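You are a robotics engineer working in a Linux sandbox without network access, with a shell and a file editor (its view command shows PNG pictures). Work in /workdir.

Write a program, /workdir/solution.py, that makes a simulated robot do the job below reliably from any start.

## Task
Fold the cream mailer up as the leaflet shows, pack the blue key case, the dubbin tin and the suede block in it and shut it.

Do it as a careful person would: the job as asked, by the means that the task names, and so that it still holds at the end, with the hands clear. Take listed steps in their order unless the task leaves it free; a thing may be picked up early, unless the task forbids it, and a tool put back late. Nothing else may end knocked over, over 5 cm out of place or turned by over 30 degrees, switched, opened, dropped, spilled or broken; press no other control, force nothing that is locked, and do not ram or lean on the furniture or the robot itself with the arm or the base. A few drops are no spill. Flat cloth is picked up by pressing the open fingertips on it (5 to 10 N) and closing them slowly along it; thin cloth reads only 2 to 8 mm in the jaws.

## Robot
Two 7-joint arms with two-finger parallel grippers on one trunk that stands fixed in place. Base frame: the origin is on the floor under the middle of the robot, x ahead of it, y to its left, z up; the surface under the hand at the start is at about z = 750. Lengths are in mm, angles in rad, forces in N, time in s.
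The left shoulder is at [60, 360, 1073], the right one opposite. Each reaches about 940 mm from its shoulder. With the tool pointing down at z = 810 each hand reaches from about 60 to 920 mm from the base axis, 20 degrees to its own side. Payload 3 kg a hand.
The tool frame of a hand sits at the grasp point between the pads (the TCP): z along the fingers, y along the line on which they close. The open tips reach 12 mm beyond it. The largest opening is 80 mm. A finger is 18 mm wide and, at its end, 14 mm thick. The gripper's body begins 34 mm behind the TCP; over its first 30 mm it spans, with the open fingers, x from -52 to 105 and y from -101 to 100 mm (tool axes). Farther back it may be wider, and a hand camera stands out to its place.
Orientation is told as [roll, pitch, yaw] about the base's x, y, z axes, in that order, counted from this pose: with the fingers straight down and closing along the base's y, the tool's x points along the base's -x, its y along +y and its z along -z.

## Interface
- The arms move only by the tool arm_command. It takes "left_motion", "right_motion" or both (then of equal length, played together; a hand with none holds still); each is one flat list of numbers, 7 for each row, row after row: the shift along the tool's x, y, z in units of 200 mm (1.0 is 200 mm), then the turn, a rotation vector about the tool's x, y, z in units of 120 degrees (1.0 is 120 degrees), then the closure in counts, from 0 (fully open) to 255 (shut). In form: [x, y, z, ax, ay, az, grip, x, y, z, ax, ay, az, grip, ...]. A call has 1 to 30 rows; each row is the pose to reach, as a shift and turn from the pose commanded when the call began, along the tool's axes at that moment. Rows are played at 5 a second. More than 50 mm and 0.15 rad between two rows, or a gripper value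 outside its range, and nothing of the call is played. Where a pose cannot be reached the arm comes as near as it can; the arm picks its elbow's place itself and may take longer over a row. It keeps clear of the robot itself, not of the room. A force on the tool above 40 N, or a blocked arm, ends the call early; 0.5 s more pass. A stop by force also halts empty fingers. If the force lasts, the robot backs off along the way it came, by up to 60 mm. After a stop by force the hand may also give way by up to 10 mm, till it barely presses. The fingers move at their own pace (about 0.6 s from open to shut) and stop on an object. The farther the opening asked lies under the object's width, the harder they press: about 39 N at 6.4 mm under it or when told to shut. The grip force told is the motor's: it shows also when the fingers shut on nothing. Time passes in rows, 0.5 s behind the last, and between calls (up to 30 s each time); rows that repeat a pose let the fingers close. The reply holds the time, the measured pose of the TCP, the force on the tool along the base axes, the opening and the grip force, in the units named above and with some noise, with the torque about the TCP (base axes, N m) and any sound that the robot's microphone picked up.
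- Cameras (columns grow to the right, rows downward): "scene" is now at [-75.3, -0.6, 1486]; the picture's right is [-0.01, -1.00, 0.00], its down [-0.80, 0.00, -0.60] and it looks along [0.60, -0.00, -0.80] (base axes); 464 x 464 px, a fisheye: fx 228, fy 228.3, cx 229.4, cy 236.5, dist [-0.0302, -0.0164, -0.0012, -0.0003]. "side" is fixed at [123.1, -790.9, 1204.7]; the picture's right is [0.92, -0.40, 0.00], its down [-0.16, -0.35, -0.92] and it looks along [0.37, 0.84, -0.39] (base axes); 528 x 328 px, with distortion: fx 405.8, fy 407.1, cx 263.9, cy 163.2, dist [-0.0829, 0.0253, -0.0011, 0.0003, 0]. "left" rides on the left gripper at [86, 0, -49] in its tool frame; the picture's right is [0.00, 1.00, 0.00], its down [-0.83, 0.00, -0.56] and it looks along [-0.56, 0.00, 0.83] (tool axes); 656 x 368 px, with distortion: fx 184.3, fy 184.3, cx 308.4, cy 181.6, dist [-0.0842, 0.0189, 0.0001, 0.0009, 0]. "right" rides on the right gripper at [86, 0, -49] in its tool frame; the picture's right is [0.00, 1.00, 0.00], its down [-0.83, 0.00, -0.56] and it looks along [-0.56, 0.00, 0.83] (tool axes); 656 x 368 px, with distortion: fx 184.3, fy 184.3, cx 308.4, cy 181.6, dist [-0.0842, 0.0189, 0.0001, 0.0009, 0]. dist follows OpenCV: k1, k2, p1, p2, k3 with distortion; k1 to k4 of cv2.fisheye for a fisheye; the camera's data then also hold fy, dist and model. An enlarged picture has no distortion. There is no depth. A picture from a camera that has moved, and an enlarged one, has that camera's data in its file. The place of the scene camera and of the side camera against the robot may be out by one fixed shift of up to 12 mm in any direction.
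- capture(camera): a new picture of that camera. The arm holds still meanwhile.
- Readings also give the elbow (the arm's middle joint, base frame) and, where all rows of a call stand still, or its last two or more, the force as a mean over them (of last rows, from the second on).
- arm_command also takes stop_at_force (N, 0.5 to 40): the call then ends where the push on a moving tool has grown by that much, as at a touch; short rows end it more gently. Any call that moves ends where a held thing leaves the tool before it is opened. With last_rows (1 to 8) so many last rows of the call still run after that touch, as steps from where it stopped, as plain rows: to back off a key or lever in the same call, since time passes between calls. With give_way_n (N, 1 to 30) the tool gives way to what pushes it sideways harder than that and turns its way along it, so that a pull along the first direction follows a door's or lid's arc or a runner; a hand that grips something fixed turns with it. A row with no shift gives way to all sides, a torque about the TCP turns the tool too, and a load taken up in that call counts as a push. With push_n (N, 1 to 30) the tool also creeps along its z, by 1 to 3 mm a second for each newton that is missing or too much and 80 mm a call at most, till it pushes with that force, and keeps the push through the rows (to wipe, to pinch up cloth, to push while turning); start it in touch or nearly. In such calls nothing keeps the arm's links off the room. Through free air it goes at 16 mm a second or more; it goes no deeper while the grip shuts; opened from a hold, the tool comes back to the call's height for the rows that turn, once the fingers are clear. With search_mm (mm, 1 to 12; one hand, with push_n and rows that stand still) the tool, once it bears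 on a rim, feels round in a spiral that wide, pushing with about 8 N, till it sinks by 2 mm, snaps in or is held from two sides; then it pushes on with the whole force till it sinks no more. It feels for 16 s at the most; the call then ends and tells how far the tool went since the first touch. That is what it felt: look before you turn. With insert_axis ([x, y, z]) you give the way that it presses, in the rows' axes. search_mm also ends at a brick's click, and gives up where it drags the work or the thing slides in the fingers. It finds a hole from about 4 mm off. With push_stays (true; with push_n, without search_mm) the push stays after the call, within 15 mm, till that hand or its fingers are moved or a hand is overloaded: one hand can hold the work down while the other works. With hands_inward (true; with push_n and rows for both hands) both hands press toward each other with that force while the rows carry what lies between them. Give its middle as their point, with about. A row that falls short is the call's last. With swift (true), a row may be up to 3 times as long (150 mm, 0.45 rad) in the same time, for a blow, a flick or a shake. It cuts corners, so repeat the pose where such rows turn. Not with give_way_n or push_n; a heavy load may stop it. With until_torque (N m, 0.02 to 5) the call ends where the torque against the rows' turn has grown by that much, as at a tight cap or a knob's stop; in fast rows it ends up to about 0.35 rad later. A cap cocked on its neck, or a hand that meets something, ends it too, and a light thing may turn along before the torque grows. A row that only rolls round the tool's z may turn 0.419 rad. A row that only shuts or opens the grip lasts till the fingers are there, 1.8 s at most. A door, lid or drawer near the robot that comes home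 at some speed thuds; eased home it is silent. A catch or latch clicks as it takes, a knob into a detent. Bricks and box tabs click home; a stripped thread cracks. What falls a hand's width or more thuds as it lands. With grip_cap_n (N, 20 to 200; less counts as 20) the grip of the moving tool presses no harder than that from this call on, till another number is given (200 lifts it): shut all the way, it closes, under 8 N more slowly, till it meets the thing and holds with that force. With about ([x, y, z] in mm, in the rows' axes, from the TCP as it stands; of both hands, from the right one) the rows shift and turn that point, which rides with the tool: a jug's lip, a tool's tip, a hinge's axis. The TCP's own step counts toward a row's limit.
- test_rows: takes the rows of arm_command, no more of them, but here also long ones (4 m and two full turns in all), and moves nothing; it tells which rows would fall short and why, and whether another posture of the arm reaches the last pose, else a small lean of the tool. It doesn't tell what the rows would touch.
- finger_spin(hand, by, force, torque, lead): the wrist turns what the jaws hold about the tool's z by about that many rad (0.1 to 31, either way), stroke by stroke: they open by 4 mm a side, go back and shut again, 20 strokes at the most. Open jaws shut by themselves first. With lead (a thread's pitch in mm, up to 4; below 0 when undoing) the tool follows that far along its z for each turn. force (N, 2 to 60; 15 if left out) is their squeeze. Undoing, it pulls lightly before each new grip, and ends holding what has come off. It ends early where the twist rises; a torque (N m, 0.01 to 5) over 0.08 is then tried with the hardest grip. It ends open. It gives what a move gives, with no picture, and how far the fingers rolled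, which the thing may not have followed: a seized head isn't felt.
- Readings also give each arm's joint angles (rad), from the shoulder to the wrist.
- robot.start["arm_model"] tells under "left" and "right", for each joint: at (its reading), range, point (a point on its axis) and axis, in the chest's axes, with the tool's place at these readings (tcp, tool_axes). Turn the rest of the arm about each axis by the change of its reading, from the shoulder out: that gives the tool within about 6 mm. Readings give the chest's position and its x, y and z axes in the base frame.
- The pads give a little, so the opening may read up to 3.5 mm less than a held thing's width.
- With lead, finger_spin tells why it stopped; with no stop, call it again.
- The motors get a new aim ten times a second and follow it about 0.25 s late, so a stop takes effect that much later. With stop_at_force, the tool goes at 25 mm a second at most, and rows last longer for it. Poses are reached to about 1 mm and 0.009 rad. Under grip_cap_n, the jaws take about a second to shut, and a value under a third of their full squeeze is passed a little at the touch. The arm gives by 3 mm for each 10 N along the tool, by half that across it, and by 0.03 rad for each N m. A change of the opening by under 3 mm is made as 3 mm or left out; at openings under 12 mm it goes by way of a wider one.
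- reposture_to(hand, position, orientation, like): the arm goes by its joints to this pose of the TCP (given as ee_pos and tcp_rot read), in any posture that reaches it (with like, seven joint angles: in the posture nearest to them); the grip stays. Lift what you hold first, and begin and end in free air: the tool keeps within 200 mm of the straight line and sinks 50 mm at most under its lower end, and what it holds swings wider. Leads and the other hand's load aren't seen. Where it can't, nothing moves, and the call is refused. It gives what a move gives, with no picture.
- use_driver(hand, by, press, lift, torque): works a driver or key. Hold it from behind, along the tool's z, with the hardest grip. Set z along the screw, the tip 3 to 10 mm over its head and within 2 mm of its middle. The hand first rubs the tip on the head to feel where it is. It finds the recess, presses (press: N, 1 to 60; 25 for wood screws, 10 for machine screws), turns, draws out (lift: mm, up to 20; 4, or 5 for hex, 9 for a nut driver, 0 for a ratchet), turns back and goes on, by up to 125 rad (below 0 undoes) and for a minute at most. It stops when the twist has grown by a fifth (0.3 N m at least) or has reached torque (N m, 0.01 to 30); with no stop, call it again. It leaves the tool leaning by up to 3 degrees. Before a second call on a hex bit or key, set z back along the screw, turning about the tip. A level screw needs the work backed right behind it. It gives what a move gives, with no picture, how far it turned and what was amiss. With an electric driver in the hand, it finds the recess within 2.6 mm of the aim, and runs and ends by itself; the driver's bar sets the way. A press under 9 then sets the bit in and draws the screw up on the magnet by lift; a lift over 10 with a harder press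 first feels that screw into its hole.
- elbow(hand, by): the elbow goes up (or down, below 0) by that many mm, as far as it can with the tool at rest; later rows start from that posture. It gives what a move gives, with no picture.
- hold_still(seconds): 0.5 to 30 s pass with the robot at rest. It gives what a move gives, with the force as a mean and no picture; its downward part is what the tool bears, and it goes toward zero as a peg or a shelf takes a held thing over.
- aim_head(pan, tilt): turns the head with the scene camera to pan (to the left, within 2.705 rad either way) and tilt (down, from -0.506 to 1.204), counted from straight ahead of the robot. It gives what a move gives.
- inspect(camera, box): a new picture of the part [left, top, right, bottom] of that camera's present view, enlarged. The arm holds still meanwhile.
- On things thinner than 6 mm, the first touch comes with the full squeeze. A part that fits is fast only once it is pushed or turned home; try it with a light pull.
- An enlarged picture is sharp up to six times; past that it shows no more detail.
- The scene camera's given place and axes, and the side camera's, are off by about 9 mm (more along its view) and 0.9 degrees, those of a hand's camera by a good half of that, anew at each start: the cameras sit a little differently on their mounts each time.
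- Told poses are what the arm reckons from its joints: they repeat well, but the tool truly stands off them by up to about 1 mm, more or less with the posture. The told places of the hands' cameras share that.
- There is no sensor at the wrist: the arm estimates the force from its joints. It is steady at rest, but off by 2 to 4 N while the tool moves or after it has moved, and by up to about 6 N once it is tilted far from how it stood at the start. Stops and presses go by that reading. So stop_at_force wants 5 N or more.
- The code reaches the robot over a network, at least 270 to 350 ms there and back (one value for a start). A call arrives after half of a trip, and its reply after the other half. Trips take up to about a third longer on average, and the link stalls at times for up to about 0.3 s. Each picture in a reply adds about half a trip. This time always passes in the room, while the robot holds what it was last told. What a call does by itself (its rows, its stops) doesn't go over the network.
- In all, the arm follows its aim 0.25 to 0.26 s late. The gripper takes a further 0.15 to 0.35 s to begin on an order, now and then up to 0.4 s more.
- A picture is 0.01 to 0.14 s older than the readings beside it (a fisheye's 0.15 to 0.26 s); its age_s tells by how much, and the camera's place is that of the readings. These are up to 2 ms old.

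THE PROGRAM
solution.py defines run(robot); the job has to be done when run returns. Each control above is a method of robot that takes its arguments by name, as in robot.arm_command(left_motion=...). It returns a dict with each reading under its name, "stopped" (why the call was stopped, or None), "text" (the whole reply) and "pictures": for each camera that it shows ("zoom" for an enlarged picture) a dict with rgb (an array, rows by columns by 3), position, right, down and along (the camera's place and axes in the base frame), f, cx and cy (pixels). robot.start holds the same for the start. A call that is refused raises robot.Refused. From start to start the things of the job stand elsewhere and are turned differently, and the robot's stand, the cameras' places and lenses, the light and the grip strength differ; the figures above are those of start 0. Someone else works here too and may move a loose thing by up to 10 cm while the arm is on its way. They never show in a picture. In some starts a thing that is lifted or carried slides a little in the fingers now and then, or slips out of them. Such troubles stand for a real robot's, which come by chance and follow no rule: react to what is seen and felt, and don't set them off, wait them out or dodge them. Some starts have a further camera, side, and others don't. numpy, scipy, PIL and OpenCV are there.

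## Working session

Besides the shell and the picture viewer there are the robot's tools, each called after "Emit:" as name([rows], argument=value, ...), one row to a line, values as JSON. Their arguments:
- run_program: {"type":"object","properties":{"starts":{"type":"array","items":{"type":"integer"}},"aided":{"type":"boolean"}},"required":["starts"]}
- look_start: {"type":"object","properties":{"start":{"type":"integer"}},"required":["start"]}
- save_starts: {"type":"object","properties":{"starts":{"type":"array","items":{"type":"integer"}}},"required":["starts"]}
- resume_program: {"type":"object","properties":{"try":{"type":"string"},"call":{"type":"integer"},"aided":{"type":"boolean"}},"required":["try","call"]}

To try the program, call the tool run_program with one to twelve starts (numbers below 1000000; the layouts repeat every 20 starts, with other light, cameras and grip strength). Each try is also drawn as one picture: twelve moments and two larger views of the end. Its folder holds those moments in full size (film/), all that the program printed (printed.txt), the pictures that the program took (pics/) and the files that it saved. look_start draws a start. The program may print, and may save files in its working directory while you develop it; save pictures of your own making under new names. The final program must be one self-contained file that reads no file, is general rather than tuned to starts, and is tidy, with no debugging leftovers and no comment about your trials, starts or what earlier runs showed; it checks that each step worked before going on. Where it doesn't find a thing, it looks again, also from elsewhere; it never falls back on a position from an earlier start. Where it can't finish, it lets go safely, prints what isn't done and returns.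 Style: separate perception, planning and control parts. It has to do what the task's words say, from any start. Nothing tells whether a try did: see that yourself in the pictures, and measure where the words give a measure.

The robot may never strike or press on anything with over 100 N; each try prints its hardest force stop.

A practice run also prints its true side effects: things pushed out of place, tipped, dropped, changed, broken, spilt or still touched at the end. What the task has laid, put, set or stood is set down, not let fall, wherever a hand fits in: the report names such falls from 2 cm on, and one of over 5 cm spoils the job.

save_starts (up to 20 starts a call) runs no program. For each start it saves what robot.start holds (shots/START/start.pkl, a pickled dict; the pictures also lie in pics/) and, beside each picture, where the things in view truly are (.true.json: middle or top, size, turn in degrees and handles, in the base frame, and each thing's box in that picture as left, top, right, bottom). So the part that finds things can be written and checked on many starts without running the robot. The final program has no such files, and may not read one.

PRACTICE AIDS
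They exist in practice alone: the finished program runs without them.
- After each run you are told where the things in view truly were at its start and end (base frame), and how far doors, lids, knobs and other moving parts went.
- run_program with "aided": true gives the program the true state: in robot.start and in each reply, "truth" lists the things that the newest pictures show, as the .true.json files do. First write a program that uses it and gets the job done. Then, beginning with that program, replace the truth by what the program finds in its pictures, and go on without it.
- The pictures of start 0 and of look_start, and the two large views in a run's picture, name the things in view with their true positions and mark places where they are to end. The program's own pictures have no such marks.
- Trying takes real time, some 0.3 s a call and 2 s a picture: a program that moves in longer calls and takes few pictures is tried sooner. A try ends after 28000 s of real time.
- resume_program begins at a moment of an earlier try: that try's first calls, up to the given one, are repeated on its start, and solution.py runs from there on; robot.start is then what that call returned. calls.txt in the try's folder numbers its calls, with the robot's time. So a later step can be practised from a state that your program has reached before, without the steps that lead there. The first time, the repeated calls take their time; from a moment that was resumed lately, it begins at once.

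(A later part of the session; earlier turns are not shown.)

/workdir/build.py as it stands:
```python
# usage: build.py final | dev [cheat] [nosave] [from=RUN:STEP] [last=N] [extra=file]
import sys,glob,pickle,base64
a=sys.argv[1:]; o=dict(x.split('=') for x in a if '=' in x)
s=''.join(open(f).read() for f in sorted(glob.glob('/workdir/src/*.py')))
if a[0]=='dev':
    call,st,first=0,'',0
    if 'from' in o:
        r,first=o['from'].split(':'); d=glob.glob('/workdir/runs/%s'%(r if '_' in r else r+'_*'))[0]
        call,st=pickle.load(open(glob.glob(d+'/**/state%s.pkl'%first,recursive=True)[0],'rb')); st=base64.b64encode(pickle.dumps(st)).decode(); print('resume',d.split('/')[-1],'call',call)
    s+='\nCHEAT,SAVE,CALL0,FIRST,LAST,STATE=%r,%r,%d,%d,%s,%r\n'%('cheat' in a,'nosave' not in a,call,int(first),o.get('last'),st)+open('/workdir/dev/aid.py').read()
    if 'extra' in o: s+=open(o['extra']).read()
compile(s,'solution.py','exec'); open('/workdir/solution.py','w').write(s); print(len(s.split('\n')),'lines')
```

```bash
cd /workdir; wc src/*.py dev/*.py build.py; cat src/a_geometry.py
```

```text
   321   1593  12682 src/a_geometry.py
   167    989   8555 src/b_perception.py
   559   3732  25532 src/c_planning.py
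   654   2489  28774 src/d_control.py
   117    559   8716 dev/aid.py
    21     61   1200 dev/calls.py
    25     59   1440 dev/e1.py
    18     46   1016 dev/e2.py
    17     54   1009 dev/e3.py
     8     15    463 dev/e4.py
    10     38    582 dev/e5.py
    10     14    502 dev/e6.py
    13     35    836 dev/e7.py
    11     23    714 dev/e8.py
    17     49   1462 dev/e9.py
    71    239   4149 dev/geo.py
    28     75   1515 dev/ik.py
    51    164   2554 dev/kin.py
   113    517   7306 dev/lib.py
    55    244   4106 dev/mock.py
    51    183   3149 dev/ops.py
    70    298   4944 dev/ops2.py
   150    583  10382 dev/ops3.py
    96    366   6882 dev/ops4.py
    20     91   1048 dev/reach.py
    21     54   1120 dev/rect.py
    11     54    937 dev/t_survey.py
    13     70    927 dev/top.py
    12     60    924 build.py
  2730  12754 143426 total
"""Fold a roll-end mailer from its flat blank, pack three things in it and shut it.

The program has four parts: geometry (the blank and the hand), perception (what the pictures
show), planning (where to work and how each stroke runs) and control (moving and checking).
Lengths are in mm and angles in degrees.
"""
import re
from collections import namedtuple
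from contextlib import suppress
from dataclasses import dataclass, field, replace

import cv2
import numpy as np
from scipy.spatial import KDTree
from scipy.spatial.transform import Rotation

# =================================================================================================
# Geometry
# =================================================================================================

TABLE_Z = 750.0
TIP = 12.0              # the fingertips reach this far beyond the tool point
PAD = 18.0              # height and width of a finger pad
FINGER = 14.0           # thickness of a fingertip
BOARD = 3.0             # thickness of the card
THING_HEIGHT = 17.0
X, Y, Z = np.eye(3)
HANDS = ('left', 'right')
OTHER = {'left': 'right', 'right': 'left'}
SIDE = {'left': -1, 'right': 1}
SQUARE = -90.0          # yaw of a mailer whose front wall faces the robot

THING_SIZE = {'blue key case': (95, 50), 'dubbin tin': (48, 48), 'suede block': (62, 30)}


def sin(angle):
    return np.sin(np.radians(angle))


def cos(angle):
    return np.cos(np.radians(angle))


def wrap(angle, low=-180.0):
    return (angle - low) % 360 + low


def turn(axis, angle):
    return Rotation.from_rotvec(np.radians(angle) * np.asarray(axis, float)).as_matrix()


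def rectangle(x0, x1, y0, y1):
    return [(x0, y0), (x1, y0), (x1, y1), (x0, y1)]


# A panel of the flat blank. The mailer's frame has its origin under the middle of the floor,
# x toward the right wall and y toward the lid. `outward` points from the crease into the panel.
Panel = namedtuple('Panel', 'parent crease outward outline')


def blank_panels():
    ear = [(90, 59), (135, 59), (140, 64), (140, 99), (116, 113), (90, 115)]
    wing = [(82, 120), (90, 122), (98, 125.5), (106, 132), (114, 141), (122, 152), (132, 166),
            (132, 202), (82, 220)]
    tuck = [(-77, 227), (77, 227), (77, 259), (71, 274), (55, 281), (-55, 281), (-71, 274),
            (-77, 259)]
    inner = [(161, -54.5), (218.5, -51.5), (218.5, 51.5), (161, 54.5)]
    panels = {
        'floor': Panel(None, None, None, rectangle(-93.2, 93.2, -56.5, 56.5)),
        'front': Panel('floor', (0, -56.5), (0, -1), rectangle(-90, 90, -116.8, -56.5)),
        'back': Panel('floor', (0, 56.5), (0, 1), rectangle(-90, 90, 56.5, 117.3)),
        'lid': Panel('back', (0, 117.3), (0, 1), rectangle(-82, 82, 117.3, 227)),
        'tuck': Panel('lid', (0, 227), (0, 1), tuck)}
    for side, sign in SIDE.items():
        for name, parent, crease, outline in (
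                ('front ear', 'front', 90, [(x, -y) for x, y in ear]),
                ('back ear', 'back', 90, ear),
                ('wing', 'lid', 82, wing),
                ('outer', 'floor', 93.2, rectangle(93.2, 154.2, -58, 58)),
                ('top', f'{side} outer', 154.2, rectangle(154.2, 161, -55, 55)),
                ('inner', f'{side} top', 161, inner)):
            panels[f'{side} {name}'] = Panel(parent, (sign * crease, 0), (sign, 0),
                                             [(sign * x, y) for x, y in outline])
    return panels


PANELS = blank_panels()
FLAT_OUTLINE = np.array([(x, y, 0) for panel in PANELS.values() for x, y in panel.outline])
BLANK_MIDDLE = np.array([0, 70.0, 0])


def hinge(name, angle):
    """The 4 x 4 motion of a panel against its parent."""
    panel = PANELS[name]
    motion = np.eye(4)
    if panel.parent and angle:
        pivot = np.array([*panel.crease, BOARD / 2])
        motion[:3, :3] = turn((panel.outward[1], -panel.outward[0], 0), angle)
        motion[:3, 3] = pivot - motion[:3, :3] @ pivot
    return motion


def spot(name, x, y, *angles):
    """Where a point on the outside of a panel is, given the folds from the floor out to it."""
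    point = np.array([x, y, 0, 1.0])
    for angle in reversed(angles):
        point = hinge(name, angle) @ point
        name = PANELS[name].parent
    return point[:3]


@dataclass
class Frame:
    """A place on the table with a heading."""
    x: float
    y: float
    yaw: float

    @property
    def origin(self):
        return np.array([self.x, self.y, TABLE_Z])

    @property
    def axes(self):
        return turn(Z, self.yaw)

    def to_world(self, points):
        return np.asarray(points, float) @ self.axes.T + self.origin

    def to_local(self, points):
        return (np.asarray(points, float) - self.origin) @ self.axes


@dataclass
class Mailer(Frame):
    folds: dict = field(default_factory=lambda: dict.fromkeys(PANELS, 0.0))

    def folded(self, folds):
        return replace(self, folds={**self.folds, **folds})

    def motions(self):
        """For each panel, the motion from the flat blank's coordinates to the world."""
        place = np.eye(4)
        place[:3, :3], place[:3, 3] = self.axes, self.origin
        motions = {None: place}
        for name, panel in PANELS.items():
            motions[name] = motions[panel.parent] @ hinge(name, self.folds[name])
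        return np.array([motions[name] for name in PANELS])

    def outlines(self):
        return [np.array([(x, y, BOARD / 2, 1) for x, y in panel.outline]) @ motion[:3].T
                for panel, motion in zip(PANELS.values(), self.motions())]


# What a hand is told: its tool point, its axes and the opening of its jaws.
Aim = namedtuple('Aim', 'tcp axes width')


def tool(azimuth, lean=0.0, tilt=0.0):
    """Axes of a hand that points down with its camera toward `azimuth`.

    `lean` swings the fingers toward the camera's side, `tilt` swings them along the jaws' line.
    """
    return turn(Z, azimuth) @ turn(Y, -lean) @ turn(X, tilt) @ np.diag([1.0, -1, -1])


def aim(point, axes, width, across=0.0, up=0.0, camera_side=0.0):
    """The aim that puts a place on the fingers, counted from between the tips, at `point`."""
    return Aim(np.asarray(point, float) - axes @ (camera_side, across, TIP - up), axes, width)


def tip_of(target):
    return target.tcp + TIP * target.axes[:, 2]


def moved(target, by):
    return target._replace(tcp=target.tcp + by)


def drawn_back(target, by):
    return moved(target, -by * target.axes[:, 2])


def jaws(target, width):
    return target._replace(width=width)


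def swung(target, pivot, axis, angle):
    rotation = turn(axis, angle)
    return Aim(pivot + rotation @ (target.tcp - pivot), rotation @ target.axes, target.width)


def between(first, last, longest, widest):
    """Evenly spaced aims after `first` and up to `last`, with steps no longer or wider than given."""
    shift = last.tcp - first.tcp
    spin = Rotation.from_matrix(first.axes.T @ last.axes).as_rotvec(degrees=True)
    count = int(max(np.linalg.norm(shift) / longest, np.linalg.norm(spin) / widest) - 1e-6) + 1
    return [Aim(first.tcp + share * shift, first.axes @ turn(spin, share), last.width)
            for share in np.arange(1, count + 1) / count]


def through(aims, longest, widest):
    return [step for ends in zip(aims, aims[1:]) for step in between(*ends, longest, widest)]


def mirrored(target):
    mirror = np.diag([-1.0, 1, 1])
    return Aim(mirror @ target.tcp, mirror @ target.axes @ np.diag([1.0, -1, 1]), target.width)


def flipped(target):
    """The same fingers in the same places, with the camera on the other side."""
    return target._replace(axes=target.axes @ np.diag([-1.0, -1, 1]))


def azimuth_of(target):
    return np.degrees(np.arctan2(target.axes[0, 1], -target.axes[1, 1]))


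def lean_of(target):
    return np.degrees(np.arcsin(np.clip(target.axes[2, 0], -1, 1)))


def placed(frame, target):
    return Aim(frame.to_world(target.tcp), frame.axes @ target.axes, target.width)


def unplaced(frame, target):
    return Aim(frame.to_local(target.tcp), frame.axes.T @ target.axes, target.width)


def hand_boxes(width):
    """Middles and half sizes of boxes that cover a hand, in its tool frame."""
    boxes = [(-31, 31, -101, 101, -100, -34), (-52, 52, -45, 45, -100, -34),
             (52, 105, -25, 25, -88, -34), (-50, 50, -50, 50, -320, -100)]
    for sign in (-1, 1):
        for near, far, z0, z1 in ((0, 14, -6, 12), (6, 26, -34, -6)):
            boxes.append((-9, 9, *sorted((sign * (width / 2 + near), sign * (width / 2 + far))),
                          z0, z1))
    boxes = np.array(boxes, float)
    return (boxes[:, ::2] + boxes[:, 1::2]) / 2, (boxes[:, 1::2] - boxes[:, ::2]) / 2


def clearance(target, points):
    """The least distance from a hand to some points."""
    middles, halves = hand_boxes(target.width)
    outside = np.abs(((points - target.tcp) @ target.axes)[:, None] - middles) - halves
    distance = np.linalg.norm(np.maximum(outside, 0), axis=2) + np.minimum(outside.max(2), 0)
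    return distance.min()


@dataclass
class Bench:
    """The table and the leaflet that stands on it."""
    front: float        # x of the near edge
    right: float        # y of the side edges
    left: float
    foot: np.ndarray    # the two ends of the leaflet's lower edge, the right one first

    def foot_at(self, y):
        """The x of the leaflet's lower edge, or of its nearer end."""
        return np.interp(y, self.foot[:, 1], self.foot[:, 0])

    def leaflet_points(self):
        along = self.foot[1] - self.foot[0]
        behind = np.array([along[1], -along[0]]) / np.linalg.norm(along)
        sheet = [(0.21 * z, z) for z in range(0, 291, 15)]
        prop = [(depth, 0) for depth in range(20, 141, 20)]
        return np.array([(*(self.foot[0] + share * along + depth * behind), TABLE_Z + z)
                         for share in np.linspace(0, 1, 36) for depth, z in sheet + prop])


class Arm:
    """The joints of one arm. A posture is a row of seven angles in rad; many are moved at once."""

    def __init__(self, model, chest):
        self.points, self.tcp = np.add(model['point'], chest), np.add(model['tcp'], chest)
        self.axes, self.tool_axes = np.array(model['axis']), np.array(model['tool_axes']).T
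        self.zero, self.ranges = np.array(model['at']), np.array(model['range']).T

    def forward(self, postures):
        """Tool points, tool axes and Jacobians, whose lengths are in units of 300 mm."""
        rotation, shift, points, axes = np.eye(3)[None], np.zeros(3), [], []
        for point, axis, angles in zip(self.points, self.axes, (postures - self.zero).T):
            rotation, place = (rotation @ Rotation.from_rotvec(np.outer(angles, axis)).as_matrix(),
                               rotation @ point + shift)
            shift = place - rotation @ point
            points.append(rotation @ point + shift)
            axes.append(rotation @ axis)
        tcp = rotation @ self.tcp + shift
        jacobian = np.dstack([np.cross(axes, tcp - points) / 300, axes]).transpose(1, 2, 0)
        return tcp, rotation @ self.tool_axes, jacobian

    def toward(self, postures, target):
        """The postures after the least motion to a near aim, and by how many mm they miss it."""
        for _ in range(3):
            tcp, axes, jacobian = self.forward(postures)
            spin = Rotation.from_matrix(target.axes @ axes.transpose(0, 2, 1)).as_rotvec()
            error = np.hstack([(target.tcp - tcp) / 300, spin])[..., None]
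            across = jacobian.transpose(0, 2, 1)
            step = across @ np.linalg.solve(jacobian @ across + 1e-4 * np.eye(6), error)
            postures = postures + np.clip(step[..., 0], -0.4, 0.4)
        return postures, 300 * np.linalg.norm(error, axis=(1, 2))

    def room(self, postures):
        """About how many degrees are left to a joint's end or to a singular posture."""
        to_ends = np.degrees(np.minimum(postures - self.ranges[0], self.ranges[1] - postures))
        stiffest = np.linalg.svd(self.forward(postures)[2], compute_uv=False)[:, -1]
        return np.minimum(to_ends.min(1), 100 * stiffest)

    def swings(self, posture, target):
        """The postures at an aim with the elbow swung round either way from the given one."""
        postures, last = np.array([posture, posture]), None
        found = [posture]
        for _ in range(12):
            idle = np.linalg.svd(self.forward(postures)[2])[2][:, -1]
            last = idle * np.array([[1], [-1]]) if last is None else idle * np.sign(
                (idle * last).sum(1, keepdims=True))
            postures, _ = self.toward(postures + 0.2 * last, target)
            found += list(postures)
        return np.array(found)
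```

```bash
cd /workdir; cat src/b_perception.py
```

```text
# =================================================================================================
# Perception
# =================================================================================================

class View:
    """One picture with its camera; `mount` corrects the camera's told place and axes."""

    def __init__(self, camera, picture, mount=np.zeros(6), hands=()):
        self.camera, self.picture, self.mount, self.hands = camera, picture, mount, hands
        self.height, self.width = picture['rgb'].shape[:2]
        colour = cv2.GaussianBlur(picture['rgb'].astype(np.float32), (0, 0), 0.7) + 4
        red, green, blue = np.log(colour).transpose(2, 0, 1)
        self.channels = np.dstack([red - green, green - blue, np.log(colour.mean(2))])

    def pose(self, mount=None):
        mount = self.mount if mount is None else mount
        axes = np.column_stack([self.picture[key] for key in ('right', 'down', 'along')])
        return (self.picture['position'] + axes @ mount[:3],
                axes @ Rotation.from_rotvec(np.radians(mount[3:])).as_matrix())

    def project(self, points, mount=None):
        position, axes = self.pose(mount)
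        lens = self.picture
        x, y, z = np.moveaxis((points - position) @ axes, -1, 0)
        if lens.get('model') == 'fisheye':
            radius = np.hypot(x, y) + 1e-9
            angle = np.arctan2(radius, z)
            scale = angle * np.polyval([*lens['dist'][::-1], 1], angle ** 2) / radius
            x, y = x * scale, y * scale
        else:
            x, y = x / np.maximum(z, 1), y / np.maximum(z, 1)
            if 'dist' in lens:
                k1, k2, p1, p2, k3 = lens['dist']
                r2 = x * x + y * y
                scale = np.polyval([k3, k2, k1, 1], r2)
                x, y = (x * scale + 2 * p1 * x * y + p2 * (r2 + 2 * x * x),
                        y * scale + 2 * p2 * x * y + p1 * (r2 + 2 * y * y))
        return np.stack([lens['cx'] + lens['f'] * x,
                         lens['cy'] + lens.get('fy', lens['f']) * y], axis=-1)

    def contains(self, pixels, margin=0):
        return ((pixels >= margin) & (pixels < (self.width - margin, self.height - margin))).all(-1)

    def sample(self, pixels):
        pixels = np.clip(pixels, -1e4, 1e4).astype(np.float32)
        return cv2.remap(self.channels, pixels, None, cv2.INTER_LINEAR,
                         borderMode=cv2.BORDER_REPLICATE)


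class TopView:
    """A picture redrawn on a level plane: rows run along the world's y, columns along its x."""

    def __init__(self, view, middle, reach, step, height=0.0):
        self.step, self.corner = step, np.asarray(middle[:2], float) - reach
        self.xs, self.ys = (start + np.arange(0, 2 * reach, step) for start in self.corner)
        x, y = np.meshgrid(self.xs, self.ys)
        self.points = np.dstack([x, y, np.full_like(x, TABLE_Z + height)])
        self.pixels = view.project(self.points)
        self.seen = view.contains(self.pixels)
        self.redness, self.yellowness, self.light = np.moveaxis(view.sample(self.pixels), -1, 0)

    def cells(self, points):
        return (np.asarray(points)[..., :2] - self.corner) / self.step

    def place(self, cell):
        return self.corner + self.step * np.asarray(cell)


def filled(shape, polygons, grow=0):
    mask = np.zeros(shape, np.uint8)
    for polygon in polygons:
        corners = np.round(np.clip(polygon, -1e4, 1e4) * 16).astype(np.int32)
        cv2.fillPoly(mask, [corners], 1, shift=4)
    return cv2.dilate(mask, disc(grow)) > 0


def disc(radius):
    return cv2.getStructuringElement(cv2.MORPH_ELLIPSE, (2 * round(radius) + 1,) * 2)


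def find_flat_blank(view):
    """Search the whole table for the flat blank; return it and how well it matches."""
    top = TopView(view, (520, 0), 620, 5.0, BOARD)
    paleness = top.light - 3 * top.redness
    size, best = 2 * 62 + 1, (-1, None)
    for yaw in range(0, 360, 3):
        outlines = [(outline - Frame(0, 0, yaw).to_world(BLANK_MIDDLE))[:, :2] / top.step + 62
                    for outline in Mailer(0, 0, yaw).outlines()]
        inside = cv2.morphologyEx(filled((size, size), outlines).astype(np.uint8),
                                  cv2.MORPH_CLOSE, disc(1))
        outside = cv2.dilate(inside, disc(6)) - inside
        rim = inside - cv2.erode(inside, disc(6))
        template = (rim / rim.sum() - outside / outside.sum()).astype(np.float32)
        _, score, _, cell = cv2.minMaxLoc(cv2.matchTemplate(paleness, template, cv2.TM_CCORR))
        if score > best[0]:
            x, y = top.place(np.add(cell, 62)) - (turn(Z, yaw) @ BLANK_MIDDLE)[:2]
            best = score, Mailer(x, y, wrap(yaw))
    return best[1], best[0]


def run_around(flags, index):
    """First and last index of the run of true flags around `index`."""
    gaps = np.r_[-1, np.flatnonzero(~flags), len(flags)]
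    return gaps[gaps < index].max() + 1, gaps[gaps > index].min() - 1


def find_bench(view, blank):
    """The table's edges and the leaflet's foot, from the wood that shows around the flat blank."""
    top = TopView(view, (520, 0), 620, 4.0)
    outlines = [top.cells(outline) for outline in blank.outlines()]
    card, near_card = (filled(top.seen.shape, outlines, grow) for grow in (0, 3))
    around = filled(top.seen.shape, outlines, 12) & ~near_card
    card_red, wood_red = np.median(top.redness[card]), np.median(top.redness[around])
    wood = np.abs(top.redness - wood_red) < 0.4 * (wood_red - card_red)
    wood &= top.light > np.median(top.light[around]) - 0.7
    wood = cv2.morphologyEx(wood.astype(np.uint8), cv2.MORPH_OPEN, disc(1)) > 0

    column, row = top.cells(blank.to_world(BLANK_MIDDLE)).round().astype(int)
    first, last = run_around((wood | near_card)[:, column - 25:column + 25].mean(1) > 0.4, row)
    nearest, _ = run_around(wood[first:last].mean(0) > 0.2, column)

    rows = np.arange(first + 3, last - 2)
    ys, reach = top.ys[rows], np.where(wood | card, top.xs, 0)[rows].max(1)
    span = round(380 / top.step)
    start = np.convolve(reach, np.ones(span), 'valid').argmin()
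    on_foot = np.isin(rows, rows[start + 10:start + span - 10])
    for tolerance in (40, 20, 10, 8):
        line = np.polyfit(ys[on_foot], reach[on_foot], 1)
        on_foot = np.abs(reach - np.polyval(line, ys)) < tolerance
    behind = top.cells(np.column_stack([np.polyval(line, ys) + 16, ys])).round().astype(int)
    sheet = ys[list(run_around(~wood[behind[:, 1], behind[:, 0]], start + span // 2))]
    ends = sheet.mean() + np.array([-1, 1]) * max(215, np.ptp(sheet) / 2)
    return Bench(top.xs[nearest] + 10, top.ys[first], top.ys[last],
                 np.column_stack([np.polyval(line, ends), ends]))


def find_thing(view, name, near, reach, mailer, bench):
    """The place and heading of one of the things to pack, or None if it does not show."""
    step = 1.0 if reach < 200 else 2.5
    top = TopView(view, near, reach, step, THING_HEIGHT / 2)
    x, y = top.points[..., 0], top.points[..., 1]
    hidden = [view.project(outline) for outline in mailer.outlines()]
    hidden.append(cv2.convexHull(view.project(bench.leaflet_points()).astype(np.float32))[:, 0])
    hidden = filled((view.height, view.width), hidden, 3).astype(np.uint8)
    free = cv2.remap(hidden, top.pixels.astype(np.float32), None, cv2.INTER_NEAREST) == 0
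    free &= top.seen & (x > bench.front) & (y > bench.right + 8) & (y < bench.left - 8)
    if free.sum() * step ** 2 < 15000:
        return None
    redness, yellowness, light = (channel - np.median(channel[free])
                                  for channel in (top.redness, top.yellowness, top.light))
    odd = ((np.abs(redness) > 0.09) & free).astype(np.uint8)
    odd = cv2.morphologyEx(odd, cv2.MORPH_CLOSE, disc(2.5 / step))
    odd = cv2.morphologyEx(odd, cv2.MORPH_OPEN, disc(2.5 / step))
    own_colour = {'blue key case': yellowness < -0.45,
                  'dubbin tin': redness > 0.2,
                  'suede block': (light > 0.35) & (redness < -0.09) & (yellowness > -0.22)}[name]
    length, width = THING_SIZE[name]
    best = (30, None)
    for contour in cv2.findContours(odd, cv2.RETR_LIST, cv2.CHAIN_APPROX_NONE)[0]:
        middle, sides, angle = cv2.minAreaRect(contour)
        longer, shorter = np.sort(sides)[::-1] * step
        misfit = np.hypot(longer - length - 6, shorter - width - 6)
        if misfit < best[0] and own_colour[filled(odd.shape, [contour[:, 0]])].mean() > 0.25:
            best = misfit, Frame(*top.place(middle), angle + 90 * (sides[0] < sides[1]))
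    return best[1]
```

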